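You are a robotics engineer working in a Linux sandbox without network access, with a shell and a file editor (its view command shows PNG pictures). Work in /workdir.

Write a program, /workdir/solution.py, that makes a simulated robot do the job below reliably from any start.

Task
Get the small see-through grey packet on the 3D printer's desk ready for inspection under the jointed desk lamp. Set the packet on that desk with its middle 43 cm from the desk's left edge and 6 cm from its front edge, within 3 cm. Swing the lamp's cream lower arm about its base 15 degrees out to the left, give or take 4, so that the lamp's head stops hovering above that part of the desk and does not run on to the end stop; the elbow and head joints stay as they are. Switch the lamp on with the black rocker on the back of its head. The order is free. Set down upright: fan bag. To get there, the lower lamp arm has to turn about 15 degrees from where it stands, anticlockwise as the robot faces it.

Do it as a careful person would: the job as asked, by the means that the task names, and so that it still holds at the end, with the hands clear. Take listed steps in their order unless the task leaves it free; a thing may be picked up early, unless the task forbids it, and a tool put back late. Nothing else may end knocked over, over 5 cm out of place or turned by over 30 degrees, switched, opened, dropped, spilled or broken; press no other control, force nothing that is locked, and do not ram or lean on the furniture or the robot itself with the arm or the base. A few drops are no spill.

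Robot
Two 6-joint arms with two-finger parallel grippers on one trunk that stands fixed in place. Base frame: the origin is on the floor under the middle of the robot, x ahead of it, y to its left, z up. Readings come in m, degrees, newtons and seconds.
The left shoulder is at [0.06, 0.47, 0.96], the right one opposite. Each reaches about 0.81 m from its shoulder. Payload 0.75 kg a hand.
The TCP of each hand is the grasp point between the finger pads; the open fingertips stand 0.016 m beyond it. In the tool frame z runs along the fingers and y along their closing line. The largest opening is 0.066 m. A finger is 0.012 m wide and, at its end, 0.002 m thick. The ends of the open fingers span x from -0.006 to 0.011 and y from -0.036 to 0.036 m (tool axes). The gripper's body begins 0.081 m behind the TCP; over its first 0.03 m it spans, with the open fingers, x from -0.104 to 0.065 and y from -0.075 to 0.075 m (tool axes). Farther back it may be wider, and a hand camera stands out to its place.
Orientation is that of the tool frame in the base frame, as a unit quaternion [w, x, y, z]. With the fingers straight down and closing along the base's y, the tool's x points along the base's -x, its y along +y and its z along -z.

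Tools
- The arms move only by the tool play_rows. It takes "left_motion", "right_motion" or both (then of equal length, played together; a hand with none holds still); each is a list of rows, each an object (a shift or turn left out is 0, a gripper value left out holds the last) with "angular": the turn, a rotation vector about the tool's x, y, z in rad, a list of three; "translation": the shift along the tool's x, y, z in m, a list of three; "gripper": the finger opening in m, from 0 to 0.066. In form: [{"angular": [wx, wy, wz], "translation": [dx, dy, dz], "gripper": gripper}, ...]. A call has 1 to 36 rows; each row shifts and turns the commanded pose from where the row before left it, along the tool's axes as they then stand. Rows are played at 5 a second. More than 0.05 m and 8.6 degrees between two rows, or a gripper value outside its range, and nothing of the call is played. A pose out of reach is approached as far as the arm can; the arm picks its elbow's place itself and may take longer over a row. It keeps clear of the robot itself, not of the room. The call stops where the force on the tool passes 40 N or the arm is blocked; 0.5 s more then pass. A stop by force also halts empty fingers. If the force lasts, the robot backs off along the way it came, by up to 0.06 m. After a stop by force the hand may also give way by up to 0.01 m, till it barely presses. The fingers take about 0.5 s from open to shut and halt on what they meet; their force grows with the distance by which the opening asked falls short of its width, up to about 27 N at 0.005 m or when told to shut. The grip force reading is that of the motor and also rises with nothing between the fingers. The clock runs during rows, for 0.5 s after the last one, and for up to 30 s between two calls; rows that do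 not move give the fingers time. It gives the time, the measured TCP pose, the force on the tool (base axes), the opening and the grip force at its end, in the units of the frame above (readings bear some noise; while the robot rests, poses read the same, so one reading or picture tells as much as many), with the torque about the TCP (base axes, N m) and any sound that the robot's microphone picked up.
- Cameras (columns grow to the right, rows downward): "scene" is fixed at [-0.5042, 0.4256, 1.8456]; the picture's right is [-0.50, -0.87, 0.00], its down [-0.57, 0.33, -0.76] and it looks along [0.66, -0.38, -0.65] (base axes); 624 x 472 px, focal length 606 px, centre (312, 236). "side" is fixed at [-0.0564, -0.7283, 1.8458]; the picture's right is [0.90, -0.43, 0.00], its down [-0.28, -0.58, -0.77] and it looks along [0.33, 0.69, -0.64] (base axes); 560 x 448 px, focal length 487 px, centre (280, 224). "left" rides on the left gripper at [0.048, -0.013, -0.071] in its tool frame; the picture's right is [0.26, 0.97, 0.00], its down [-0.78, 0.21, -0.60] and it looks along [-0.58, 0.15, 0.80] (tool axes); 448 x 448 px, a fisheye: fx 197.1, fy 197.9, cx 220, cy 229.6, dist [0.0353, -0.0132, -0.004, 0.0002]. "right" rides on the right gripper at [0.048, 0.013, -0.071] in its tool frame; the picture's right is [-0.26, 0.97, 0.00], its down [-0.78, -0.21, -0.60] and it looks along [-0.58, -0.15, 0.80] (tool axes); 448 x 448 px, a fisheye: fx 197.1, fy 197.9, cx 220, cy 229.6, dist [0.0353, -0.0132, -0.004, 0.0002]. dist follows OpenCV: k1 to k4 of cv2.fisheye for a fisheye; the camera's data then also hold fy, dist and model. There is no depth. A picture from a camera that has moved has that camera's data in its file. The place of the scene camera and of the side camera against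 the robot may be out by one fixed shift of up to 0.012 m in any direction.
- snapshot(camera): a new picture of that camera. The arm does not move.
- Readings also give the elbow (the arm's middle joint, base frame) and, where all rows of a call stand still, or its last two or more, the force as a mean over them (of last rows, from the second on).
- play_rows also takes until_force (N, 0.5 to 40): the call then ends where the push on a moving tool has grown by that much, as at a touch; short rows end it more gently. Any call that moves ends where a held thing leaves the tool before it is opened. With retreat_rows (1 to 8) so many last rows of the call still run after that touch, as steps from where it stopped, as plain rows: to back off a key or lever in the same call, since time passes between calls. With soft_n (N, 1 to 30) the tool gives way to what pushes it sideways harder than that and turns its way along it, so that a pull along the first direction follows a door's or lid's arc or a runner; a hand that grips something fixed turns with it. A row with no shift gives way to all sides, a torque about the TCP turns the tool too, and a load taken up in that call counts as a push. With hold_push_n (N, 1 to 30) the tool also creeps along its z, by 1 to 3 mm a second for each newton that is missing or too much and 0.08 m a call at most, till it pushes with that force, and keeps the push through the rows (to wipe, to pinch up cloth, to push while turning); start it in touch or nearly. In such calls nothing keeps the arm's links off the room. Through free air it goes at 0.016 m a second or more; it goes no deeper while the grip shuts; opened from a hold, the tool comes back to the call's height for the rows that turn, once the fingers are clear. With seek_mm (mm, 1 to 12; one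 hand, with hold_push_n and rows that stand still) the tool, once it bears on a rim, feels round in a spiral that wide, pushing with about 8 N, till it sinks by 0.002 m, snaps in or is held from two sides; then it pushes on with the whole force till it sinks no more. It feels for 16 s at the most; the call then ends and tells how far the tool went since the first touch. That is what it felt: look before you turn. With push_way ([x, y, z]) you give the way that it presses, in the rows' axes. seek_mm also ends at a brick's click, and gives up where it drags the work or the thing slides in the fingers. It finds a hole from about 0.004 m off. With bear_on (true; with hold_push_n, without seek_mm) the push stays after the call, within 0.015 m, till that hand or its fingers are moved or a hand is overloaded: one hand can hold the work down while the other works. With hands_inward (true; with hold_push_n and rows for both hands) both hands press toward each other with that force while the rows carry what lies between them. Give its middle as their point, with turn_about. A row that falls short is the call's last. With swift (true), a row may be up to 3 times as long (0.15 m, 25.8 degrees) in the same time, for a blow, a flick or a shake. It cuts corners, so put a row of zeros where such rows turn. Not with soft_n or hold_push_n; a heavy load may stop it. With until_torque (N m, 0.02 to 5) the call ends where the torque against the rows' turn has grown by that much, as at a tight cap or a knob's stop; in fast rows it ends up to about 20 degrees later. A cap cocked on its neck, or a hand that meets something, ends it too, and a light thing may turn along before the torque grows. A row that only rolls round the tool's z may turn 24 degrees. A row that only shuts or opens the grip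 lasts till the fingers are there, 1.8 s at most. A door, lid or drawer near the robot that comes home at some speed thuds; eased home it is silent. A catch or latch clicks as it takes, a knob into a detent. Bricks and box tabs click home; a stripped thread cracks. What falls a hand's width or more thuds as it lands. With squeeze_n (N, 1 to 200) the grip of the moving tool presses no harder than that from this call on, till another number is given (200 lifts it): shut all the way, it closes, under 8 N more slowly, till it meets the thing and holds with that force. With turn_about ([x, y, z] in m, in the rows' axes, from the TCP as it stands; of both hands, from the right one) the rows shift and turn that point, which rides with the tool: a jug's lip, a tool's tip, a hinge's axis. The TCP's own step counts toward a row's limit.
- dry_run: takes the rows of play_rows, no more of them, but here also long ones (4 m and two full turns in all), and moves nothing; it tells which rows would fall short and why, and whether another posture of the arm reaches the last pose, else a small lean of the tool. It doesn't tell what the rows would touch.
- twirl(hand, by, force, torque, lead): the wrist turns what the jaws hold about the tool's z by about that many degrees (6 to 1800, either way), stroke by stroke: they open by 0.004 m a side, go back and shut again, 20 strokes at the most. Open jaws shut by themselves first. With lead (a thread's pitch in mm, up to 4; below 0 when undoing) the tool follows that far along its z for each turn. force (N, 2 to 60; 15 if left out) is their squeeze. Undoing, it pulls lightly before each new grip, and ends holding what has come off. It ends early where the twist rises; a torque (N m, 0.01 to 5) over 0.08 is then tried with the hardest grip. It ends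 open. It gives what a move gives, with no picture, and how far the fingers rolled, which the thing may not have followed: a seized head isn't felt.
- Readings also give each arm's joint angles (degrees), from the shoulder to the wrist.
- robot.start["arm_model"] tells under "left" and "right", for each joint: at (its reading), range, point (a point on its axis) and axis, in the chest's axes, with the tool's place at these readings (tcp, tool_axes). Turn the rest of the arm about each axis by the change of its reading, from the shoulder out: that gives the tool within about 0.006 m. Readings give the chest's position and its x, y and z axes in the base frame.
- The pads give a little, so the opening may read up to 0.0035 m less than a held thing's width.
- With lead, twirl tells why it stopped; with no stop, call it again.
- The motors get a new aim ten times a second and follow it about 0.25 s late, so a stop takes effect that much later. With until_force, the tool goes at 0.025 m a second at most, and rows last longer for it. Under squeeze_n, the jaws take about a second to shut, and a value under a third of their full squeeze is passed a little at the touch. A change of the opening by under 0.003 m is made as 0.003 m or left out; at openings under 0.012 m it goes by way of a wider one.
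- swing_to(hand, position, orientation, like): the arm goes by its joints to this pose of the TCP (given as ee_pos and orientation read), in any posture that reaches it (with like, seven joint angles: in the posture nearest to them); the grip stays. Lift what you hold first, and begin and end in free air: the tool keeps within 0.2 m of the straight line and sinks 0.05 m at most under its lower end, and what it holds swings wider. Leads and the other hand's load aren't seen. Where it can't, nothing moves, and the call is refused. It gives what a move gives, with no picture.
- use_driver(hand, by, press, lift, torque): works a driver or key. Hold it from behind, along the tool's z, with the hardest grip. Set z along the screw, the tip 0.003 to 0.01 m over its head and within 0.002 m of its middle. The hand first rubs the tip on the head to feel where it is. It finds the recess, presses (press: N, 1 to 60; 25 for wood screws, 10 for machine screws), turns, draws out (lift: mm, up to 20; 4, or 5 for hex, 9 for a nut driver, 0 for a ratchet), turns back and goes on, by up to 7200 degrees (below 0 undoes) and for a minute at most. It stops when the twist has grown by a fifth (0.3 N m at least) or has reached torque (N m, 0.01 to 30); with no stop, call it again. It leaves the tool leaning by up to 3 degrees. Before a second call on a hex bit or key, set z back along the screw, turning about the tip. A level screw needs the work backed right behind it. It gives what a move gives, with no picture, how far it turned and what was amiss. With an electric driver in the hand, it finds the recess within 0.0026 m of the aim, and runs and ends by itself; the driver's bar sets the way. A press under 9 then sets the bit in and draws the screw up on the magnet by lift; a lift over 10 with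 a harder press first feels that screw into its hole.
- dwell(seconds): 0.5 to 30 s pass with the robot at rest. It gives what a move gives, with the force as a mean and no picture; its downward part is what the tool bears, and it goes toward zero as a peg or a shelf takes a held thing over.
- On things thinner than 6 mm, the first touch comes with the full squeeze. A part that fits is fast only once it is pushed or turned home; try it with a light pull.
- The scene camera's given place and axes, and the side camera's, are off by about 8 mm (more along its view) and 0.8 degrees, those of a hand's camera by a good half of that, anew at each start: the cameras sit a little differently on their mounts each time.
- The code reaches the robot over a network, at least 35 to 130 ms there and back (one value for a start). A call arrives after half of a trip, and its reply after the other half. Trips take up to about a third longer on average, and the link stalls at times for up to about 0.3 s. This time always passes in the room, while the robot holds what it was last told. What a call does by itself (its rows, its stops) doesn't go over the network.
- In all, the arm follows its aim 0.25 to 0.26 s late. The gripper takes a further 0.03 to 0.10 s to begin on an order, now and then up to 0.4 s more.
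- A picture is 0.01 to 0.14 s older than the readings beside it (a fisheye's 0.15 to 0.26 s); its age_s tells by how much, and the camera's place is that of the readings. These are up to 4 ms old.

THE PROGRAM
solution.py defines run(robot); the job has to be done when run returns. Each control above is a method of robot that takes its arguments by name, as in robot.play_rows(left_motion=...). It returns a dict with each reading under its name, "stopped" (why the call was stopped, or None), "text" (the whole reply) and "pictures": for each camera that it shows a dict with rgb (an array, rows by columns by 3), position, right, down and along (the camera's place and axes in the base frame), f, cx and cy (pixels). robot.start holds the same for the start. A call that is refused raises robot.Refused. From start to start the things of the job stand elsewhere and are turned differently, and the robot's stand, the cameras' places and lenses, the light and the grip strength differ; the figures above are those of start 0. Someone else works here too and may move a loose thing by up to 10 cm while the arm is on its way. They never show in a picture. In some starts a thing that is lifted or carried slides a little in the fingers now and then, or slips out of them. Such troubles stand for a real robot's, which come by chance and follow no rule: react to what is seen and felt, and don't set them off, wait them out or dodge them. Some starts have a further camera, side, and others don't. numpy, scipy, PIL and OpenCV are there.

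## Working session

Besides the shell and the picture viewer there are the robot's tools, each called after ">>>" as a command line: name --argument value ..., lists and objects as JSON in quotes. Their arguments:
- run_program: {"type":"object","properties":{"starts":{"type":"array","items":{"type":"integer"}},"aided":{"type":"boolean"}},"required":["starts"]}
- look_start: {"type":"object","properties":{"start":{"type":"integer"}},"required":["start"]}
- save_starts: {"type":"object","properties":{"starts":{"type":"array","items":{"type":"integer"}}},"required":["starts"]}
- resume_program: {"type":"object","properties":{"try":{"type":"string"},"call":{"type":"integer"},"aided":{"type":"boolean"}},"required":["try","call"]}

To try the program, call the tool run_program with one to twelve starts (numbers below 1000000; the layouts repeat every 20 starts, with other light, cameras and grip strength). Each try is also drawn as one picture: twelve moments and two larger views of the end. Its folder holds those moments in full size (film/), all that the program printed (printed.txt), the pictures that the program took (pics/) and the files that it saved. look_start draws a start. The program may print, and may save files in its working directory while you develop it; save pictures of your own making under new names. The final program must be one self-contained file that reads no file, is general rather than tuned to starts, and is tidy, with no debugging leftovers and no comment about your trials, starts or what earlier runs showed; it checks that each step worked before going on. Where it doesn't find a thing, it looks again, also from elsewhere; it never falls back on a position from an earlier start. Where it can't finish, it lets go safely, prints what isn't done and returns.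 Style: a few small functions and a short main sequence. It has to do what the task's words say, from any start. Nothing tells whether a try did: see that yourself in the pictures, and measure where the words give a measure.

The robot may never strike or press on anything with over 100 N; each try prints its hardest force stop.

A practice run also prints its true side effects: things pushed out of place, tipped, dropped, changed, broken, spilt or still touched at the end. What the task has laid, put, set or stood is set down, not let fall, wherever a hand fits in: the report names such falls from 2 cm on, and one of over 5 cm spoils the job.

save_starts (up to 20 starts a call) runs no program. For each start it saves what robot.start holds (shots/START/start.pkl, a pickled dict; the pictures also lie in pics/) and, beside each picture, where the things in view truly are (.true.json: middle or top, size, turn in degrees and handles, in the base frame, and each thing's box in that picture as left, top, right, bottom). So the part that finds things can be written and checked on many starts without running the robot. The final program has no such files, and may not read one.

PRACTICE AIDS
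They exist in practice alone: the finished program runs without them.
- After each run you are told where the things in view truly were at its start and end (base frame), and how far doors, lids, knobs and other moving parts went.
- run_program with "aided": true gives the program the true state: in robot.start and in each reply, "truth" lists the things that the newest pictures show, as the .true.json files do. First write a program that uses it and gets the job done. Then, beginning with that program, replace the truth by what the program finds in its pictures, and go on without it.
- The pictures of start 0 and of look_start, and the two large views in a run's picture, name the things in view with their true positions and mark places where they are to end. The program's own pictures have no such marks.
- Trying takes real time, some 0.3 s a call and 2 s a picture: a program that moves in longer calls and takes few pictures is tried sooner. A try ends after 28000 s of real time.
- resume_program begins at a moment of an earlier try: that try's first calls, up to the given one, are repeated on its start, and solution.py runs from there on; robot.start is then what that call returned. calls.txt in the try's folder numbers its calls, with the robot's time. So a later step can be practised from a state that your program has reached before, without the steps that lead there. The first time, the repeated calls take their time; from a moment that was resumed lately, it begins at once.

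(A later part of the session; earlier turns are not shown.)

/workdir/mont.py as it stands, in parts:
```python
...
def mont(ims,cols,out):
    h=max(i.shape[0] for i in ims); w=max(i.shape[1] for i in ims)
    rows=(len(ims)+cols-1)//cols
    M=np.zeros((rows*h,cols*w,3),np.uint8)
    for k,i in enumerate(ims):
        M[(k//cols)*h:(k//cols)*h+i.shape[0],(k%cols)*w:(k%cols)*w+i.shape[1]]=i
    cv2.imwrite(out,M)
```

View /workdir/runs/010_start101/film.png

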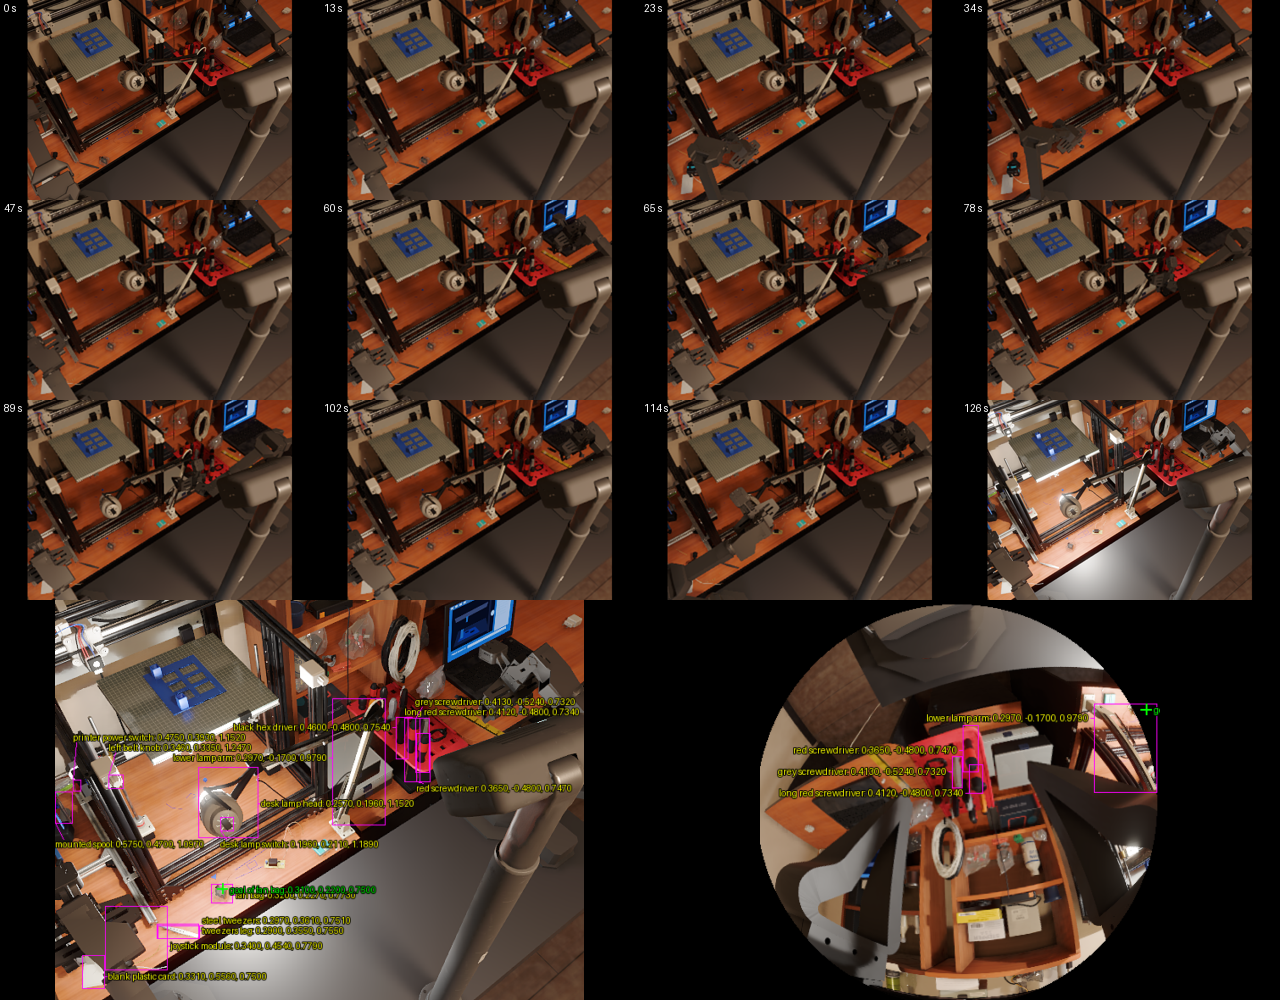

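>>> run_program --starts '[1210,1311,1412,1513,1614,1715,1816,1917,2018,2119]'

```text
start 1210: the program ran to its end; ended at 121 s after 90 calls; force stops 0; side effects: none; picture: runs/011_start1210/film.png
truly, at the start (base frame, m): fan bag middle [0.27, 0.278, 0.773], turned 106.0 degrees; printer desk top [0.313, 0.15, 0.75], turned -90.0 degrees; lower lamp arm middle [0.297, -0.214, 0.962], turned to 8.0 degrees (shut -12.0, open 25.0); desk lamp switch middle [0.195, 0.098, 1.267], turned to -12.0 degrees (shut -12.0, open 12.0); left belt knob middle [0.346, 0.335, 1.247], turned to 180.0 degrees (shut 0.0, open 270.0); printer power switch middle [0.475, 0.393, 1.152], turned to 12.0 degrees (shut -12.0, open 12.0); mounted spool middle [0.575, 0.47, 1.097], turned to -0.0 degrees (shut 0.0, open 360.0); blue filament middle [0.584, 0.423, 1.148]; remote control middle [0.575, 0.606, 1.194], turned -90.0 degrees; upper lamp arm middle [0.297, -0.124, 1.165], turned to -8.0 degrees (shut -10.0, open 40.0); red screwdriver middle [0.365, -0.48, 0.747], turned -90.0 degrees; right belt knob middle [0.347, -0.11, 1.247], turned to 180.0 degrees (shut 0.0, open 270.0); long red screwdriver middle [0.412, -0.48, 0.734], turned -60.0 degrees; joystick module middle [0.34, 0.454, 0.779], turned -118.0 degrees; desk lamp head middle [0.257, 0.093, 1.228], turned to -0.0 degrees (shut -35.0, open 35.0); grey screwdriver middle [0.413, -0.524, 0.732], turned -30.0 degrees
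truly, at the end (base frame, m): fan bag middle [0.315, 0.218, 0.773], turned 105.0 degrees; printer desk top [0.313, 0.15, 0.75], turned -90.0 degrees; lower lamp arm middle [0.297, -0.17, 0.979], turned to -6.9 degrees (shut -12.0, open 25.0); desk lamp switch middle [0.196, 0.211, 1.188], turned to 12.0 degrees (shut -12.0, open 12.0); left belt knob middle [0.346, 0.335, 1.247], turned to 180.0 degrees (shut 0.0, open 270.0); desk lamp head middle [0.257, 0.195, 1.152], turned to -0.4 degrees (shut -35.0, open 35.0); printer power switch middle [0.475, 0.393, 1.152], turned to 12.0 degrees (shut -12.0, open 12.0); red screwdriver middle [0.365, -0.48, 0.747], turned -90.0 degrees; joystick module middle [0.34, 0.454, 0.779], turned -118.0 degrees; tweezers leg middle [0.29, 0.355, 0.755], turned to 4.2 degrees (shut 0.0, open 4.0); long red screwdriver middle [0.412, -0.48, 0.734], turned -60.0 degrees; blank plastic card middle [0.331, 0.556, 0.75], turned -116.0 degrees; mounted spool middle [0.575, 0.47, 1.097], turned to -0.0 degrees (shut 0.0, open 360.0); grey screwdriver middle [0.413, -0.524, 0.732], turned -30.0 degrees; blue filament middle [0.584, 0.423, 1.148]; right belt knob middle [0.347, -0.11, 1.247], turned to 180.0 degrees (shut 0.0, open 270.0)
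truly, parts that move: lower lamp arm turns from -12 (shut) to 25 (open) degrees: 8 at the start, -6.9 to 8.1 on the way, -6.9 at the end; desk lamp switch turns from -12 (shut) to 12 (open) degrees: -12 at the start, -12 to 12 on the way, 12 at the end; left belt knob turns from 0 (shut) to 270 (open) degrees: 180 at the start, 180 to 180 on the way, 180 at the end; printer power switch turns from -12 (shut) to 12 (open) degrees: 12 at the start, 12 to 12 on the way, 12 at the end; mounted spool turns from 0 (shut) to 360 (open) degrees: -0 at the start, -0 to -0 on the way, -0 at the end; upper lamp arm turns from -10 (shut) to 40 (open) degrees: -8 at the start, -8.7 to -8 on the way, -8.7 at the end; right belt knob turns from 0 (shut) to 270 (open) degrees: 180 at the start, 180 to 180 on the way, 180 at the end; desk lamp head turns from -35 (shut) to 35 (open) degrees: -0 at the start, -0.4 to -0 on the way, -0.4 at the end

start 1311: the program ran to its end; ended at 121 s after 90 calls; force stops 0; side effects: none; picture: runs/011_start1311/film.png
truly, at the start (base frame, m): fan bag middle [0.381, 0.342, 0.773], turned 98.0 degrees; printer desk top [0.363, 0.2, 0.75], turned -90.0 degrees; lower lamp arm middle [0.347, -0.164, 0.962], turned to 8.0 degrees (shut -12.0, open 25.0); desk lamp switch middle [0.245, 0.148, 1.267], turned to -12.0 degrees (shut -12.0, open 12.0); left belt knob middle [0.396, 0.385, 1.247], turned to 180.0 degrees (shut 0.0, open 270.0); printer power switch middle [0.525, 0.443, 1.152], turned to 12.0 degrees (shut -12.0, open 12.0); blue filament middle [0.634, 0.473, 1.148]; desk lamp head middle [0.307, 0.143, 1.228], turned to -0.0 degrees (shut -35.0, open 35.0); mounted spool middle [0.625, 0.52, 1.097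], turned to -0.0 degrees (shut 0.0, open 360.0); remote control middle [0.625, 0.656, 1.194], turned -90.0 degrees; red screwdriver middle [0.415, -0.43, 0.747], turned -90.0 degrees; long red screwdriver middle [0.462, -0.43, 0.734], turned -60.0 degrees; upper lamp arm middle [0.347, -0.074, 1.165], turned to -8.0 degrees (shut -10.0, open 40.0); joystick module middle [0.39, 0.504, 0.779], turned -118.0 degrees; grey screwdriver middle [0.463, -0.474, 0.732], turned -30.0 degrees; tweezers leg middle [0.34, 0.405, 0.755], turned to 4.2 degrees (shut 0.0, open 4.0)
truly, at the end (base frame, m): fan bag middle [0.354, 0.263, 0.773], turned 99.0 degrees; printer desk top [0.363, 0.2, 0.75], turned -90.0 degrees; lower lamp arm middle [0.347, -0.119, 0.979], turned to -7.4 degrees (shut -12.0, open 25.0); desk lamp switch middle [0.246, 0.264, 1.186], turned to 12.0 degrees (shut -12.0, open 12.0); desk lamp head middle [0.307, 0.249, 1.149], turned to -0.4 degrees (shut -35.0, open 35.0); left belt knob middle [0.396, 0.385, 1.247], turned to 180.0 degrees (shut 0.0, open 270.0); printer power switch middle [0.525, 0.443, 1.152], turned to 12.0 degrees (shut -12.0, open 12.0); tweezers leg middle [0.34, 0.405, 0.755], turned to 4.2 degrees (shut 0.0, open 4.0); red screwdriver middle [0.415, -0.43, 0.747], turned -90.0 degrees; long red screwdriver middle [0.462, -0.43, 0.734], turned -60.0 degrees; joystick module middle [0.39, 0.504, 0.779], turned -118.0 degrees; grey screwdriver middle [0.463, -0.474, 0.732], turned -30.0 degrees; blank plastic card middle [0.381, 0.606, 0.75], turned -116.0 degrees
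truly, parts that move: lower lamp arm turns from -12 (shut) to 25 (open) degrees: 8 at the start, -7.4 to 8 on the way, -7.4 at the end; desk lamp switch turns from -12 (shut) to 12 (open) degrees: -12 at the start, -12 to 12 on the way, 12 at the end; left belt knob turns from 0 (shut) to 270 (open) degrees: 180 at the start, 180 to 180 on the way, 180 at the end; printer power switch turns from -12 (shut) to 12 (open) degrees: 12 at the start, 12 to 12 on the way, 12 at the end; desk lamp head turns from -35 (shut) to 35 (open) degrees: -0 at the start, -0.4 to -0 on the way, -0.4 at the end; mounted spool turns from 0 (shut) to 360 (open) degrees: -0 at the start, -0 to -0 on the way, -0 at the end; upper lamp arm turns from -10 (shut) to 40 (open) degrees: -8 at the start, -8.6 to -8 on the way, -8.6 at the end; tweezers leg turns from 0 (shut) to 4 (open) degrees: 4.2 at the start, 4.2 to 4.2 on the way, 4.2 at the end

start 1412: the program ran to its end; ended at 140 s after 101 calls; force stops 0; side effects: none; picture: runs/011_start1412/film.png
truly, at the start (base frame, m): fan bag middle [0.342, 0.348, 0.773], turned 99.0 degrees; printer desk top [0.363, 0.2, 0.75], turned -90.0 degrees; lower lamp arm middle [0.347, -0.164, 0.962], turned to 8.0 degrees (shut -12.0, open 25.0); desk lamp switch middle [0.245, 0.148, 1.267], turned to -12.0 degrees (shut -12.0, open 12.0); left belt knob middle [0.396, 0.385, 1.247], turned to 180.0 degrees (shut 0.0, open 270.0); printer power switch middle [0.525, 0.443, 1.152], turned to 12.0 degrees (shut -12.0, open 12.0); blue filament middle [0.634, 0.473, 1.148]; mounted spool middle [0.625, 0.52, 1.097], turned to -0.0 degrees (shut 0.0, open 360.0); desk lamp head middle [0.307, 0.143, 1.228], turned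 to -0.0 degrees (shut -35.0, open 35.0); remote control middle [0.625, 0.656, 1.194], turned -90.0 degrees; red screwdriver middle [0.415, -0.43, 0.747], turned -90.0 degrees; printer ok button middle [0.656, 0.56, 1.284], slid to -0.0 (shut 0.0, open 0.002); long red screwdriver middle [0.462, -0.43, 0.734], turned -60.0 degrees; upper lamp arm middle [0.347, -0.074, 1.165], turned to -8.0 degrees (shut -10.0, open 40.0); joystick module middle [0.39, 0.504, 0.779], turned -118.0 degrees; grey screwdriver middle [0.463, -0.474, 0.732], turned -30.0 degrees
truly, at the end (base frame, m): fan bag middle [0.359, 0.26, 0.773], turned 100.0 degrees; printer desk top [0.363, 0.2, 0.75], turned -90.0 degrees; lower lamp arm middle [0.347, -0.119, 0.979], turned to -7.4 degrees (shut -12.0, open 25.0); desk lamp switch middle [0.246, 0.264, 1.187], turned to 12.0 degrees (shut -12.0, open 12.0); desk lamp head middle [0.307, 0.248, 1.15], turned to -0.4 degrees (shut -35.0, open 35.0); left belt knob middle [0.396, 0.385, 1.247], turned to 180.0 degrees (shut 0.0, open 270.0); printer power switch middle [0.525, 0.443, 1.152], turned to 12.0 degrees (shut -12.0, open 12.0); tweezers leg middle [0.343, 0.403, 0.755], turned to 4.2 degrees (shut 0.0, open 4.0); steel tweezers middle [0.351, 0.408, 0.751], turned -151.0 degrees; red screwdriver middle [0.415, -0.43, 0.747], turned -90.0 degrees; joystick module middle [0.39, 0.504, 0.779], turned -118.0 degrees; long red screwdriver middle [0.462, -0.43, 0.734], turned -60.0 degrees; blank plastic card middle [0.381, 0.606, 0.75], turned -116.0 degrees; grey screwdriver middle [0.463, -0.474, 0.732], turned -30.0 degrees
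truly, parts that move: lower lamp arm turns from -12 (shut) to 25 (open) degrees: 8 at the start, -7.4 to 8 on the way, -7.4 at the end; desk lamp switch turns from -12 (shut) to 12 (open) degrees: -12 at the start, -12 to 12 on the way, 12 at the end; left belt knob turns from 0 (shut) to 270 (open) degrees: 180 at the start, 180 to 180 on the way, 180 at the end; printer power switch turns from -12 (shut) to 12 (open) degrees: 12 at the start, 12 to 12 on the way, 12 at the end; mounted spool turns from 0 (shut) to 360 (open) degrees: -0 at the start, -0 to -0 on the way, -0 at the end; desk lamp head turns from -35 (shut) to 35 (open) degrees: -0 at the start, -0.4 to -0 on the way, -0.4 at the end; printer ok button slides from 0 (shut) to 2 (open) mm: -0 at the start, -0 to -0 on the way, -0 at the end; upper lamp arm turns from -10 (shut) to 40 (open) degrees: -8 at the start, -8.4 to -8 on the way, -8.4 at the end
Looking again: the packet is no longer where it was

start 1513: the program ran to its end; ended at 124 s after 90 calls; force stops 0; side effects: none; picture: runs/011_start1513/film.png
truly, at the start (base frame, m): fan bag middle [0.34, 0.341, 0.773], turned -57.0 degrees; printer desk top [0.363, 0.2, 0.75], turned -90.0 degrees; lower lamp arm middle [0.347, -0.164, 0.962], turned to 8.0 degrees (shut -12.0, open 25.0); desk lamp switch middle [0.245, 0.148, 1.267], turned to -12.0 degrees (shut -12.0, open 12.0); left belt knob middle [0.396, 0.385, 1.247], turned to 180.0 degrees (shut 0.0, open 270.0); printer power switch middle [0.525, 0.443, 1.152], turned to 12.0 degrees (shut -12.0, open 12.0); blue filament middle [0.634, 0.473, 1.148]; mounted spool middle [0.625, 0.52, 1.097], turned to -0.0 degrees (shut 0.0, open 360.0);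 desk lamp head middle [0.307, 0.143, 1.228], turned to -0.0 degrees (shut -35.0, open 35.0); remote control middle [0.625, 0.656, 1.194], turned -90.0 degrees; red screwdriver middle [0.415, -0.43, 0.747], turned -90.0 degrees; long red screwdriver middle [0.462, -0.43, 0.734], turned -60.0 degrees; upper lamp arm middle [0.347, -0.074, 1.165], turned to -8.0 degrees (shut -10.0, open 40.0); joystick module middle [0.39, 0.504, 0.779], turned -118.0 degrees; grey screwdriver middle [0.463, -0.474, 0.732], turned -30.0 degrees; tweezers leg middle [0.34, 0.405, 0.755], turned to 4.2 degrees (shut 0.0, open 4.0)
truly, at the end (base frame, m): fan bag middle [0.36, 0.264, 0.773], turned -58.0 degrees; printer desk top [0.363, 0.2, 0.75], turned -90.0 degrees; lower lamp arm middle [0.347, -0.119, 0.979], turned to -7.2 degrees (shut -12.0, open 25.0); desk lamp switch middle [0.246, 0.263, 1.187], turned to 12.0 degrees (shut -12.0, open 12.0); desk lamp head middle [0.307, 0.247, 1.151], turned to -0.4 degrees (shut -35.0, open 35.0); left belt knob middle [0.396, 0.385, 1.247], turned to 180.0 degrees (shut 0.0, open 270.0); printer power switch middle [0.525, 0.443, 1.152], turned to 12.0 degrees (shut -12.0, open 12.0); tweezers leg middle [0.34, 0.405, 0.755], turned to 4.2 degrees (shut 0.0, open 4.0); red screwdriver middle [0.415, -0.43, 0.747], turned -90.0 degrees; steel tweezers middle [0.347, 0.411, 0.751], turned -141.0 degrees; joystick module middle [0.39, 0.504, 0.779], turned -118.0 degrees; long red screwdriver middle [0.462, -0.43, 0.734], turned -60.0 degrees; blank plastic card middle [0.381, 0.606, 0.75], turned -116.0 degrees; grey screwdriver middle [0.463, -0.474, 0.732], turned -30.0 degrees
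truly, parts that move: lower lamp arm turns from -12 (shut) to 25 (open) degrees: 8 at the start, -7.2 to 8 on the way, -7.2 at the end; desk lamp switch turns from -12 (shut) to 12 (open) degrees: -12 at the start, -12 to 12 on the way, 12 at the end; left belt knob turns from 0 (shut) to 270 (open) degrees: 180 at the start, 180 to 180 on the way, 180 at the end; printer power switch turns from -12 (shut) to 12 (open) degrees: 12 at the start, 12 to 12 on the way, 12 at the end; mounted spool turns from 0 (shut) to 360 (open) degrees: -0 at the start, -0 to -0 on the way, -0 at the end; desk lamp head turns from -35 (shut) to 35 (open) degrees: -0 at the start, -0.4 to -0 on the way, -0.4 at the end; upper lamp arm turns from -10 (shut) to 40 (open) degrees: -8 at the start, -8.5 to -8 on the way, -8.5 at the end; tweezers leg turns from 0 (shut) to 4 (open) degrees: 4.2 at the start, 4.2 to 4.2 on the way, 4.2 at the end

start 1614: the program ran to its end; ended at 123 s after 90 calls; force stops 0; side effects: none; picture: runs/011_start1614/film.png
truly, at the start (base frame, m): fan bag middle [0.383, 0.337, 0.773], turned 87.0 degrees; printer desk top [0.363, 0.2, 0.75], turned -90.0 degrees; lower lamp arm middle [0.347, -0.164, 0.962], turned to 8.0 degrees (shut -12.0, open 25.0); desk lamp switch middle [0.245, 0.148, 1.267], turned to -12.0 degrees (shut -12.0, open 12.0); left belt knob middle [0.396, 0.385, 1.247], turned to 180.0 degrees (shut 0.0, open 270.0); printer power switch middle [0.525, 0.443, 1.152], turned to 12.0 degrees (shut -12.0, open 12.0); blue filament middle [0.634, 0.473, 1.148]; mounted spool middle [0.625, 0.52, 1.097], turned to -0.0 degrees (shut 0.0, open 360.0); desk lamp head middle [0.307, 0.143, 1.228], turned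 to -0.0 degrees (shut -35.0, open 35.0); remote control middle [0.625, 0.656, 1.194], turned -90.0 degrees; printer menu dial middle [0.649, 0.525, 1.303], turned to 0.0 degrees (shut 0.0, open 300.0); red screwdriver middle [0.415, -0.43, 0.747], turned -90.0 degrees; long red screwdriver middle [0.462, -0.43, 0.734], turned -60.0 degrees; upper lamp arm middle [0.347, -0.074, 1.165], turned to -8.0 degrees (shut -10.0, open 40.0); joystick module middle [0.39, 0.504, 0.779], turned -118.0 degrees; grey screwdriver middle [0.463, -0.474, 0.732], turned -30.0 degrees
truly, at the end (base frame, m): fan bag middle [0.366, 0.27, 0.773], turned 92.0 degrees; printer desk top [0.363, 0.2, 0.75], turned -90.0 degrees; lower lamp arm middle [0.347, -0.119, 0.979], turned to -7.2 degrees (shut -12.0, open 25.0); desk lamp switch middle [0.246, 0.263, 1.187], turned to 12.0 degrees (shut -12.0, open 12.0); desk lamp head middle [0.307, 0.248, 1.15], turned to -0.4 degrees (shut -35.0, open 35.0); left belt knob middle [0.396, 0.385, 1.247], turned to 180.0 degrees (shut 0.0, open 270.0); printer power switch middle [0.525, 0.443, 1.152], turned to 12.0 degrees (shut -12.0, open 12.0); tweezers leg middle [0.34, 0.405, 0.755], turned to 4.2 degrees (shut 0.0, open 4.0); steel tweezers middle [0.347, 0.411, 0.751], turned -141.0 degrees; red screwdriver middle [0.415, -0.43, 0.747], turned -90.0 degrees; joystick module middle [0.39, 0.504, 0.779], turned -118.0 degrees; long red screwdriver middle [0.462, -0.43, 0.734], turned -60.0 degrees; blank plastic card middle [0.381, 0.606, 0.75], turned -116.0 degrees; grey screwdriver middle [0.463, -0.474, 0.732], turned -30.0 degrees
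truly, parts that move: lower lamp arm turns from -12 (shut) to 25 (open) degrees: 8 at the start, -7.2 to 8.2 on the way, -7.2 at the end; desk lamp switch turns from -12 (shut) to 12 (open) degrees: -12 at the start, -12 to 12 on the way, 12 at the end; left belt knob turns from 0 (shut) to 270 (open) degrees: 180 at the start, 180 to 180 on the way, 180 at the end; printer power switch turns from -12 (shut) to 12 (open) degrees: 12 at the start, 12 to 12 on the way, 12 at the end; mounted spool turns from 0 (shut) to 360 (open) degrees: -0 at the start, -0 to -0 on the way, -0 at the end; desk lamp head turns from -35 (shut) to 35 (open) degrees: -0 at the start, -0.4 to -0 on the way, -0.4 at the end; printer menu dial turns from 0 (shut) to 300 (open) degrees: 0 at the start, 0 to 0 on the way, 0 at the end; upper lamp arm turns from -10 (shut) to 40 (open) degrees: -8 at the start, -8.6 to -8 on the way, -8.6 at the end

start 1715: the program ran to its end; ended at 128 s after 90 calls; force stops 0; side effects: none; picture: runs/011_start1715/film.png
truly, at the start (base frame, m): fan bag middle [0.342, 0.293, 0.773], turned 19.0 degrees; printer desk top [0.313, 0.15, 0.75], turned -90.0 degrees; lower lamp arm middle [0.297, -0.214, 0.962], turned to 8.0 degrees (shut -12.0, open 25.0); desk lamp switch middle [0.195, 0.098, 1.267], turned to -12.0 degrees (shut -12.0, open 12.0); left belt knob middle [0.346, 0.335, 1.247], turned to 180.0 degrees (shut 0.0, open 270.0); printer power switch middle [0.475, 0.393, 1.152], turned to 12.0 degrees (shut -12.0, open 12.0); mounted spool middle [0.575, 0.47, 1.097], turned to -0.0 degrees (shut 0.0, open 360.0); blue filament middle [0.584, 0.423, 1.148]; remote control middle [0.575, 0.606, 1.194], turned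 -90.0 degrees; printer menu dial middle [0.599, 0.475, 1.303], turned to 0.0 degrees (shut 0.0, open 300.0); upper lamp arm middle [0.297, -0.124, 1.165], turned to -8.0 degrees (shut -10.0, open 40.0); red screwdriver middle [0.365, -0.48, 0.747], turned -90.0 degrees; long red screwdriver middle [0.412, -0.48, 0.734], turned -60.0 degrees; right belt knob middle [0.347, -0.11, 1.247], turned to 180.0 degrees (shut 0.0, open 270.0); desk lamp head middle [0.257, 0.093, 1.228], turned to -0.0 degrees (shut -35.0, open 35.0); joystick module middle [0.34, 0.454, 0.779], turned -118.0 degrees
truly, at the end (base frame, m): fan bag middle [0.308, 0.218, 0.773], turned 18.0 degrees; printer desk top [0.313, 0.15, 0.75], turned -90.0 degrees; lower lamp arm middle [0.297, -0.169, 0.979], turned to -7.1 degrees (shut -12.0, open 25.0); desk lamp switch middle [0.196, 0.213, 1.185], turned to 12.0 degrees (shut -12.0, open 12.0); left belt knob middle [0.346, 0.335, 1.247], turned to 180.0 degrees (shut 0.0, open 270.0); desk lamp head middle [0.257, 0.197, 1.149], turned to -0.5 degrees (shut -35.0, open 35.0); red screwdriver middle [0.365, -0.48, 0.747], turned -90.0 degrees; long red screwdriver middle [0.412, -0.48, 0.734], turned -60.0 degrees; joystick module middle [0.34, 0.454, 0.779], turned -118.0 degrees; tweezers leg middle [0.29, 0.355, 0.755], turned to 4.2 degrees (shut 0.0, open 4.0); steel tweezers middle [0.297, 0.361, 0.751], turned -141.0 degrees; grey screwdriver middle [0.413, -0.524, 0.732], turned -30.0 degrees; blank plastic card middle [0.331, 0.556, 0.75], turned -116.0 degrees; mounted spool middle [0.575, 0.47, 1.097], turned to -0.0 degrees (shut 0.0, open 360.0); blue filament middle [0.584, 0.423, 1.148]; black hex driver middle [0.46, -0.48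, 0.754], turned 150.0 degrees
truly, parts that move: lower lamp arm turns from -12 (shut) to 25 (open) degrees: 8 at the start, -7.1 to 8.1 on the way, -7.1 at the end; desk lamp switch turns from -12 (shut) to 12 (open) degrees: -12 at the start, -12 to 12 on the way, 12 at the end; left belt knob turns from 0 (shut) to 270 (open) degrees: 180 at the start, 180 to 180 on the way, 180 at the end; printer power switch turns from -12 (shut) to 12 (open) degrees: 12 at the start, 12 to 12 on the way, 12 at the end; mounted spool turns from 0 (shut) to 360 (open) degrees: -0 at the start, -0 to -0 on the way, -0 at the end; printer menu dial turns from 0 (shut) to 300 (open) degrees: 0 at the start, 0 to 0 on the way, 0 at the end; upper lamp arm turns from -10 (shut) to 40 (open) degrees: -8 at the start, -8.9 to -8 on the way, -8.9 at the end; right belt knob turns from 0 (shut) to 270 (open) degrees: 180 at the start, 180 to 180 on the way, 180 at the end

start 1816: the program ran to its end; ended at 127 s after 90 calls; force stops 0; side effects: none; picture: runs/011_start1816/film.png
truly, at the start (base frame, m): fan bag middle [0.387, 0.335, 0.773], turned 81.0 degrees; printer desk top [0.363, 0.2, 0.75], turned -90.0 degrees; lower lamp arm middle [0.347, -0.164, 0.962], turned to 8.0 degrees (shut -12.0, open 25.0); desk lamp switch middle [0.245, 0.148, 1.267], turned to -12.0 degrees (shut -12.0, open 12.0); left belt knob middle [0.396, 0.385, 1.247], turned to 180.0 degrees (shut 0.0, open 270.0); printer power switch middle [0.525, 0.443, 1.152], turned to 12.0 degrees (shut -12.0, open 12.0); blue filament middle [0.634, 0.473, 1.148]; mounted spool middle [0.625, 0.52, 1.097], turned to -0.0 degrees (shut 0.0, open 360.0); desk lamp head middle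 [0.307, 0.143, 1.228], turned to -0.0 degrees (shut -35.0, open 35.0); remote control middle [0.625, 0.656, 1.194], turned -90.0 degrees; printer menu dial middle [0.649, 0.525, 1.303], turned to 0.0 degrees (shut 0.0, open 300.0); red screwdriver middle [0.415, -0.43, 0.747], turned -90.0 degrees; long red screwdriver middle [0.462, -0.43, 0.734], turned -60.0 degrees; upper lamp arm middle [0.347, -0.074, 1.165], turned to -8.0 degrees (shut -10.0, open 40.0); joystick module middle [0.39, 0.504, 0.779], turned -118.0 degrees; grey screwdriver middle [0.463, -0.474, 0.732], turned -30.0 degrees
truly, at the end (base frame, m): fan bag middle [0.361, 0.269, 0.773], turned 82.0 degrees; printer desk top [0.363, 0.2, 0.75], turned -90.0 degrees; lower lamp arm middle [0.347, -0.119, 0.979], turned to -7.3 degrees (shut -12.0, open 25.0); desk lamp switch middle [0.246, 0.264, 1.187], turned to 12.0 degrees (shut -12.0, open 12.0); desk lamp head middle [0.307, 0.248, 1.15], turned to -0.4 degrees (shut -35.0, open 35.0); left belt knob middle [0.396, 0.385, 1.247], turned to 180.0 degrees (shut 0.0, open 270.0); tweezers leg middle [0.34, 0.405, 0.755], turned to 4.2 degrees (shut 0.0, open 4.0); red screwdriver middle [0.415, -0.43, 0.747], turned -90.0 degrees; joystick module middle [0.39, 0.504, 0.779], turned -118.0 degrees; long red screwdriver middle [0.462, -0.43, 0.734], turned -60.0 degrees; grey screwdriver middle [0.463, -0.474, 0.732], turned -30.0 degrees; blank plastic card middle [0.381, 0.606, 0.75], turned -116.0 degrees
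truly, parts that move: lower lamp arm turns from -12 (shut) to 25 (open) degrees: 8 at the start, -7.3 to 8.1 on the way, -7.3 at the end; desk lamp switch turns from -12 (shut) to 12 (open) degrees: -12 at the start, -12 to 12 on the way, 12 at the end; left belt knob turns from 0 (shut) to 270 (open) degrees: 180 at the start, 180 to 180 on the way, 180 at the end; printer power switch turns from -12 (shut) to 12 (open) degrees: 12 at the start, 12 to 12 on the way, 12 at the end; mounted spool turns from 0 (shut) to 360 (open) degrees: -0 at the start, -0 to -0 on the way, -0 at the end; desk lamp head turns from -35 (shut) to 35 (open) degrees: -0 at the start, -0.4 to -0 on the way, -0.4 at the end; printer menu dial turns from 0 (shut) to 300 (open) degrees: 0 at the start, 0 to 0 on the way, 0 at the end; upper lamp arm turns from -10 (shut) to 40 (open) degrees: -8 at the start, -8.5 to -8 on the way, -8.5 at the end

start 1917: the program ran to its end; ended at 135 s after 101 calls; force stops 0; side effects: none; picture: runs/011_start1917/film.png
truly, at the start (base frame, m): fan bag middle [0.289, 0.347, 0.773], turned 50.0 degrees; printer desk top [0.313, 0.2, 0.75], turned -90.0 degrees; lower lamp arm middle [0.297, -0.164, 0.962], turned to 8.0 degrees (shut -12.0, open 25.0); desk lamp switch middle [0.195, 0.148, 1.267], turned to -12.0 degrees (shut -12.0, open 12.0); left belt knob middle [0.346, 0.385, 1.247], turned to 180.0 degrees (shut 0.0, open 270.0); printer power switch middle [0.475, 0.443, 1.152], turned to 12.0 degrees (shut -12.0, open 12.0); blue filament middle [0.584, 0.473, 1.148]; mounted spool middle [0.575, 0.52, 1.097], turned to -0.0 degrees (shut 0.0, open 360.0); remote control middle [0.575, 0.656, 1.194], turned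 -90.0 degrees; desk lamp head middle [0.257, 0.143, 1.228], turned to -0.0 degrees (shut -35.0, open 35.0); printer menu dial middle [0.599, 0.525, 1.303], turned to 0.0 degrees (shut 0.0, open 300.0); red screwdriver middle [0.365, -0.43, 0.747], turned -90.0 degrees; long red screwdriver middle [0.412, -0.43, 0.734], turned -60.0 degrees; grey screwdriver middle [0.413, -0.474, 0.732], turned -30.0 degrees; joystick module middle [0.34, 0.504, 0.779], turned -118.0 degrees; upper lamp arm middle [0.297, -0.074, 1.165], turned to -8.0 degrees (shut -10.0, open 40.0)
truly, at the end (base frame, m): fan bag middle [0.309, 0.276, 0.773], turned 43.0 degrees; printer desk top [0.313, 0.2, 0.75], turned -90.0 degrees; lower lamp arm middle [0.297, -0.122, 0.978], turned to -6.4 degrees (shut -12.0, open 25.0); desk lamp switch middle [0.196, 0.257, 1.191], turned to 12.0 degrees (shut -12.0, open 12.0); desk lamp head middle [0.257, 0.242, 1.155], turned to -0.4 degrees (shut -35.0, open 35.0); left belt knob middle [0.346, 0.385, 1.247], turned to 180.0 degrees (shut 0.0, open 270.0); printer power switch middle [0.475, 0.443, 1.152], turned to 12.0 degrees (shut -12.0, open 12.0); red screwdriver middle [0.365, -0.43, 0.747], turned -90.0 degrees; tweezers leg middle [0.29, 0.405, 0.755], turned to 4.2 degrees (shut 0.0, open 4.0); steel tweezers middle [0.297, 0.411, 0.751], turned -141.0 degrees; long red screwdriver middle [0.412, -0.43, 0.734], turned -60.0 degrees; grey screwdriver middle [0.413, -0.474, 0.732], turned -30.0 degrees; joystick module middle [0.34, 0.504, 0.779], turned -118.0 degrees; mounted spool middle [0.575, 0.52, 1.097], turned to -0.0 degrees (shut 0.0, open 360.0); blue filament middle [0.584, 0.473, 1.148]; blank plastic card middle [0.331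, 0.606, 0.75], turned -116.0 degrees
truly, parts that move: lower lamp arm turns from -12 (shut) to 25 (open) degrees: 8 at the start, -6.4 to 8 on the way, -6.4 at the end; desk lamp switch turns from -12 (shut) to 12 (open) degrees: -12 at the start, -12 to 12 on the way, 12 at the end; left belt knob turns from 0 (shut) to 270 (open) degrees: 180 at the start, 180 to 180 on the way, 180 at the end; printer power switch turns from -12 (shut) to 12 (open) degrees: 12 at the start, 12 to 12 on the way, 12 at the end; mounted spool turns from 0 (shut) to 360 (open) degrees: -0 at the start, -0 to -0 on the way, -0 at the end; desk lamp head turns from -35 (shut) to 35 (open) degrees: -0 at the start, -0.4 to -0 on the way, -0.4 at the end; printer menu dial turns from 0 (shut) to 300 (open) degrees: 0 at the start, 0 to 0 on the way, 0 at the end; upper lamp arm turns from -10 (shut) to 40 (open) degrees: -8 at the start, -8.7 to -8 on the way, -8.7 at the end
Looking again: the packet is no longer where it was

start 2018: the program ran to its end; ended at 127 s after 90 calls; force stops 0; side effects: none; picture: runs/011_start2018/film.png
truly, at the start (base frame, m): fan bag middle [0.353, 0.34, 0.773], turned 147.0 degrees; printer desk top [0.363, 0.2, 0.75], turned -90.0 degrees; lower lamp arm middle [0.347, -0.164, 0.962], turned to 8.0 degrees (shut -12.0, open 25.0); desk lamp switch middle [0.245, 0.148, 1.267], turned to -12.0 degrees (shut -12.0, open 12.0); left belt knob middle [0.396, 0.385, 1.247], turned to 180.0 degrees (shut 0.0, open 270.0); printer power switch middle [0.525, 0.443, 1.152], turned to 12.0 degrees (shut -12.0, open 12.0); blue filament middle [0.634, 0.473, 1.148]; mounted spool middle [0.625, 0.52, 1.097], turned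 to -0.0 degrees (shut 0.0, open 360.0); desk lamp head middle [0.307, 0.143, 1.228], turned to -0.0 degrees (shut -35.0, open 35.0); remote control middle [0.625, 0.656, 1.194], turned -90.0 degrees; red screwdriver middle [0.415, -0.43, 0.747], turned -90.0 degrees; printer ok button middle [0.656, 0.56, 1.284], slid to -0.0 (shut 0.0, open 0.002); long red screwdriver middle [0.462, -0.43, 0.734], turned -60.0 degrees; upper lamp arm middle [0.347, -0.074, 1.165], turned to -8.0 degrees (shut -10.0, open 40.0); joystick module middle [0.39, 0.504, 0.779], turned -118.0 degrees; grey screwdriver middle [0.463, -0.474, 0.732], turned -30.0 degrees
truly, at the end (base frame, m): fan bag middle [0.362, 0.26, 0.773], turned 145.0 degrees; printer desk top [0.363, 0.2, 0.75], turned -90.0 degrees; lower lamp arm middle [0.347, -0.119, 0.979], turned to -7.1 degrees (shut -12.0, open 25.0); desk lamp switch middle [0.246, 0.262, 1.189], turned to 12.0 degrees (shut -12.0, open 12.0); desk lamp head middle [0.307, 0.247, 1.152], turned to -0.5 degrees (shut -35.0, open 35.0); left belt knob middle [0.396, 0.385, 1.247], turned to 180.0 degrees (shut 0.0, open 270.0); printer power switch middle [0.525, 0.443, 1.152], turned to 12.0 degrees (shut -12.0, open 12.0); tweezers leg middle [0.34, 0.405, 0.755], turned to 4.2 degrees (shut 0.0, open 4.0); red screwdriver middle [0.415, -0.43, 0.747], turned -90.0 degrees; steel tweezers middle [0.347, 0.411, 0.751], turned -141.0 degrees; joystick module middle [0.39, 0.504, 0.779], turned -118.0 degrees; long red screwdriver middle [0.462, -0.43, 0.734], turned -60.0 degrees; grey screwdriver middle [0.463, -0.474, 0.732], turned -30.0 degrees; blank plastic card middle [0.381, 0.606, 0.75], turned -116.0 degrees
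truly, parts that move: lower lamp arm turns from -12 (shut) to 25 (open) degrees: 8 at the start, -7.1 to 8 on the way, -7.1 at the end; desk lamp switch turns from -12 (shut) to 12 (open) degrees: -12 at the start, -12 to 12 on the way, 12 at the end; left belt knob turns from 0 (shut) to 270 (open) degrees: 180 at the start, 180 to 180 on the way, 180 at the end; printer power switch turns from -12 (shut) to 12 (open) degrees: 12 at the start, 12 to 12 on the way, 12 at the end; mounted spool turns from 0 (shut) to 360 (open) degrees: -0 at the start, -0 to -0 on the way, -0 at the end; desk lamp head turns from -35 (shut) to 35 (open) degrees: -0 at the start, -0.5 to -0 on the way, -0.5 at the end; printer ok button slides from 0 (shut) to 2 (open) mm: -0 at the start, -0 to -0 on the way, -0 at the end; upper lamp arm turns from -10 (shut) to 40 (open) degrees: -8 at the start, -8.4 to -8 on the way, -8.4 at the end

start 2119: the program ran to its end; ended at 122 s after 90 calls; force stops 0; side effects: none; picture: runs/011_start2119/film.png
truly, at the start (base frame, m): fan bag middle [0.333, 0.296, 0.773], turned 27.0 degrees; printer desk top [0.313, 0.15, 0.75], turned -90.0 degrees; lower lamp arm middle [0.297, -0.214, 0.962], turned to 8.0 degrees (shut -12.0, open 25.0); desk lamp switch middle [0.195, 0.098, 1.267], turned to -12.0 degrees (shut -12.0, open 12.0); left belt knob middle [0.346, 0.335, 1.247], turned to 180.0 degrees (shut 0.0, open 270.0); printer power switch middle [0.475, 0.393, 1.152], turned to 12.0 degrees (shut -12.0, open 12.0); mounted spool middle [0.575, 0.47, 1.097], turned to -0.0 degrees (shut 0.0, open 360.0); blue filament middle [0.584, 0.423, 1.148]; remote control middle [0.575, 0.606, 1.194], turned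 -90.0 degrees; printer ok button middle [0.606, 0.51, 1.284], slid to -0.0 (shut 0.0, open 0.002); upper lamp arm middle [0.297, -0.124, 1.165], turned to -8.0 degrees (shut -10.0, open 40.0); right belt knob middle [0.347, -0.11, 1.247], turned to 180.0 degrees (shut 0.0, open 270.0); red screwdriver middle [0.365, -0.48, 0.747], turned -90.0 degrees; long red screwdriver middle [0.412, -0.48, 0.734], turned -60.0 degrees; desk lamp head middle [0.257, 0.093, 1.228], turned to -0.0 degrees (shut -35.0, open 35.0); joystick module middle [0.34, 0.454, 0.779], turned -118.0 degrees
truly, at the end (base frame, m): fan bag middle [0.307, 0.222, 0.773], turned 26.0 degrees; printer desk top [0.313, 0.15, 0.75], turned -90.0 degrees; lower lamp arm middle [0.297, -0.171, 0.979], turned to -6.5 degrees (shut -12.0, open 25.0); desk lamp switch middle [0.196, 0.208, 1.192], turned to 12.0 degrees (shut -12.0, open 12.0); left belt knob middle [0.346, 0.335, 1.247], turned to 180.0 degrees (shut 0.0, open 270.0); desk lamp head middle [0.257, 0.193, 1.155], turned to -0.4 degrees (shut -35.0, open 35.0); red screwdriver middle [0.365, -0.48, 0.747], turned -90.0 degrees; tweezers leg middle [0.29, 0.355, 0.755], turned to 4.2 degrees (shut 0.0, open 4.0); joystick module middle [0.34, 0.454, 0.779], turned -118.0 degrees; long red screwdriver middle [0.412, -0.48, 0.734], turned -60.0 degrees; blank plastic card middle [0.331, 0.556, 0.75], turned -116.0 degrees; mounted spool middle [0.575, 0.47, 1.097], turned to -0.0 degrees (shut 0.0, open 360.0); grey screwdriver middle [0.413, -0.524, 0.732], turned -30.0 degrees; right belt knob middle [0.347, -0.11, 1.247], turned to 180.0 degrees (shut 0.0, open 270.0); blue filament middle [0.584, 0.423, 1.148]; black hex driver middle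 [0.46, -0.48, 0.754], turned 150.0 degrees
truly, parts that move: lower lamp arm turns from -12 (shut) to 25 (open) degrees: 8 at the start, -6.5 to 8 on the way, -6.5 at the end; desk lamp switch turns from -12 (shut) to 12 (open) degrees: -12 at the start, -12 to 12 on the way, 12 at the end; left belt knob turns from 0 (shut) to 270 (open) degrees: 180 at the start, 180 to 180 on the way, 180 at the end; printer power switch turns from -12 (shut) to 12 (open) degrees: 12 at the start, 12 to 12 on the way, 12 at the end; mounted spool turns from 0 (shut) to 360 (open) degrees: -0 at the start, -0 to -0 on the way, -0 at the end; printer ok button slides from 0 (shut) to 2 (open) mm: -0 at the start, -0 to -0 on the way, -0 at the end; upper lamp arm turns from -10 (shut) to 40 (open) degrees: -8 at the start, -8.5 to -8 on the way, -8.5 at the end; right belt knob turns from 0 (shut) to 270 (open) degrees: 180 at the start, 180 to 180 on the way, 180 at the end
```

```bash
cd /workdir && ls runs/011_start1412 runs/011_start1412/pics | head -80; cat runs/011_start1412/calls.txt | cut -c1-160 | head -50; cat lv.py; cat mont.py
```

```text
runs/011_start1412:
calls.txt
film
film.png
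pics
printed.txt
solution.py

runs/011_start1412/pics:
000_left.json
000_left.png
000_right.json
000_right.png
000_scene.json
000_scene.png
000_side.json
000_side.png
002_left.json
002_left.png
004_left.json
004_left.png
007_left.json
007_left.png
009_left.json
009_left.png
011_left.json
011_left.png
014_left.json
014_left.png
017_left.json
017_left.png
020_left.json
020_left.png
027_left.json
027_left.png
031_left.json
031_left.png
033_left.json
033_left.png
036_left.json
036_left.png
055_left.json
055_left.png
059_right.json
059_right.png
061_right.json
061_right.png
064_right.json
064_right.png
066_right.json
066_right.png
068_right.json
068_right.png
071_right.json
071_right.png
073_right.json
073_right.png
075_right.json
075_right.png
078_right.json
078_right.png
080_right.json
080_right.png
097_right.json
097_right.png
100_right.json
100_right.png
102_right.json
102_right.png
106_left.json
106_left.png
108_left.json
108_left.png
110_left.json
110_left.png
120_left.json
120_left.png
1 2.0 s play_rows
2 2.1 s snapshot
3 4.1 s play_rows
4 4.2 s snapshot
5 6.5 s play_rows
6 6.6 s snapshot
7 8.7 s play_rows
8 8.8 s snapshot
9 10.9 s play_rows
10 10.9 s snapshot
11 12.6 s play_rows
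12 12.7 s snapshot
13 15.6 s play_rows
14 17.4 s play_rows
15 17.4 s snapshot
16 19.3 s play_rows
17 19.4 s snapshot
18 20.8 s play_rows
19 22.2 s play_rows
20 24.4 s play_rows
21 25.6 s play_rows
22 28.2 s play_rows
23 28.2 s snapshot
24 30.9 s play_rows
25 33.1 s play_rows
26 33.2 s snapshot
27 35.0 s play_rows
28 35.1 s snapshot
29 36.7 s play_rows
30 36.8 s snapshot
31 38.4 s play_rows
32 39.8 s play_rows
33 42.8 s play_rows
34 44.2 s play_rows
35 45.4 s play_rows
36 48.1 s play_rows
37 51.1 s play_rows
38 52.3 s play_rows
39 53.5 s play_rows
40 55.3 s play_rows
41 56.7 s play_rows
42 58.9 s play_rows
43 60.6 s play_rows
44 63.6 s play_rows
45 63.7 s snapshot
46 65.4 s play_rows
47 67.4 s play_rows
48 67.4 s snapshot
49 69.5 s play_rows
50 69.6 s snapshot
import pickle,sys,cv2,numpy as np
from mont import mont
def pics(run):
    L=pickle.load(open(f'runs/{run}/log.pkl','rb'))
    return [(t,r['pictures'][t[1]]) for t,r in L if t[0]=='snap']
def gam(rgb,g=0.7): return (255*(rgb[...,::-1]/255.)**g).astype(np.uint8)
if __name__=='__main__':
    P=pics(sys.argv[1]); idx=eval(sys.argv[2]); k=float(sys.argv[3]); cols=int(sys.argv[4])
    ims=[]
    for i in idx:
        im=cv2.resize(gam(P[i][1]['rgb']),None,fx=k,fy=k,interpolation=cv2.INTER_CUBIC); cv2.putText(im,f'{i} {P[i][0][2]}',(5,20),0,0.6,(0,255,0),2); ims.append(im)
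    mont(ims,cols,sys.argv[5] if len(sys.argv)>5 else 'view/a.png')
import cv2,numpy as np,sys
def mont(ims,cols,out):
    h=max(i.shape[0] for i in ims); w=max(i.shape[1] for i in ims)
    rows=(len(ims)+cols-1)//cols
    M=np.zeros((rows*h,cols*w,3),np.uint8)
    for k,i in enumerate(ims):
        M[(k//cols)*h:(k//cols)*h+i.shape[0],(k%cols)*w:(k%cols)*w+i.shape[1]]=i
    cv2.imwrite(out,M)
```

```bash
cd /workdir && python3 - <<'E'
import cv2,numpy as np
from mont import mont
ims=[]
for n in ('014','017','020','027','031','033','036','055'):
    im=cv2.imread(f'runs/011_start1412/pics/{n}_left.png'); im=(255*(im/255.)**0.7).astype(np.uint8)
    cv2.putText(im,n,(5,20),0,0.6,(0,255,0),2); ims.append(im)
mont(ims,4,'view/a.png')
E
```

```text
(no output)
```

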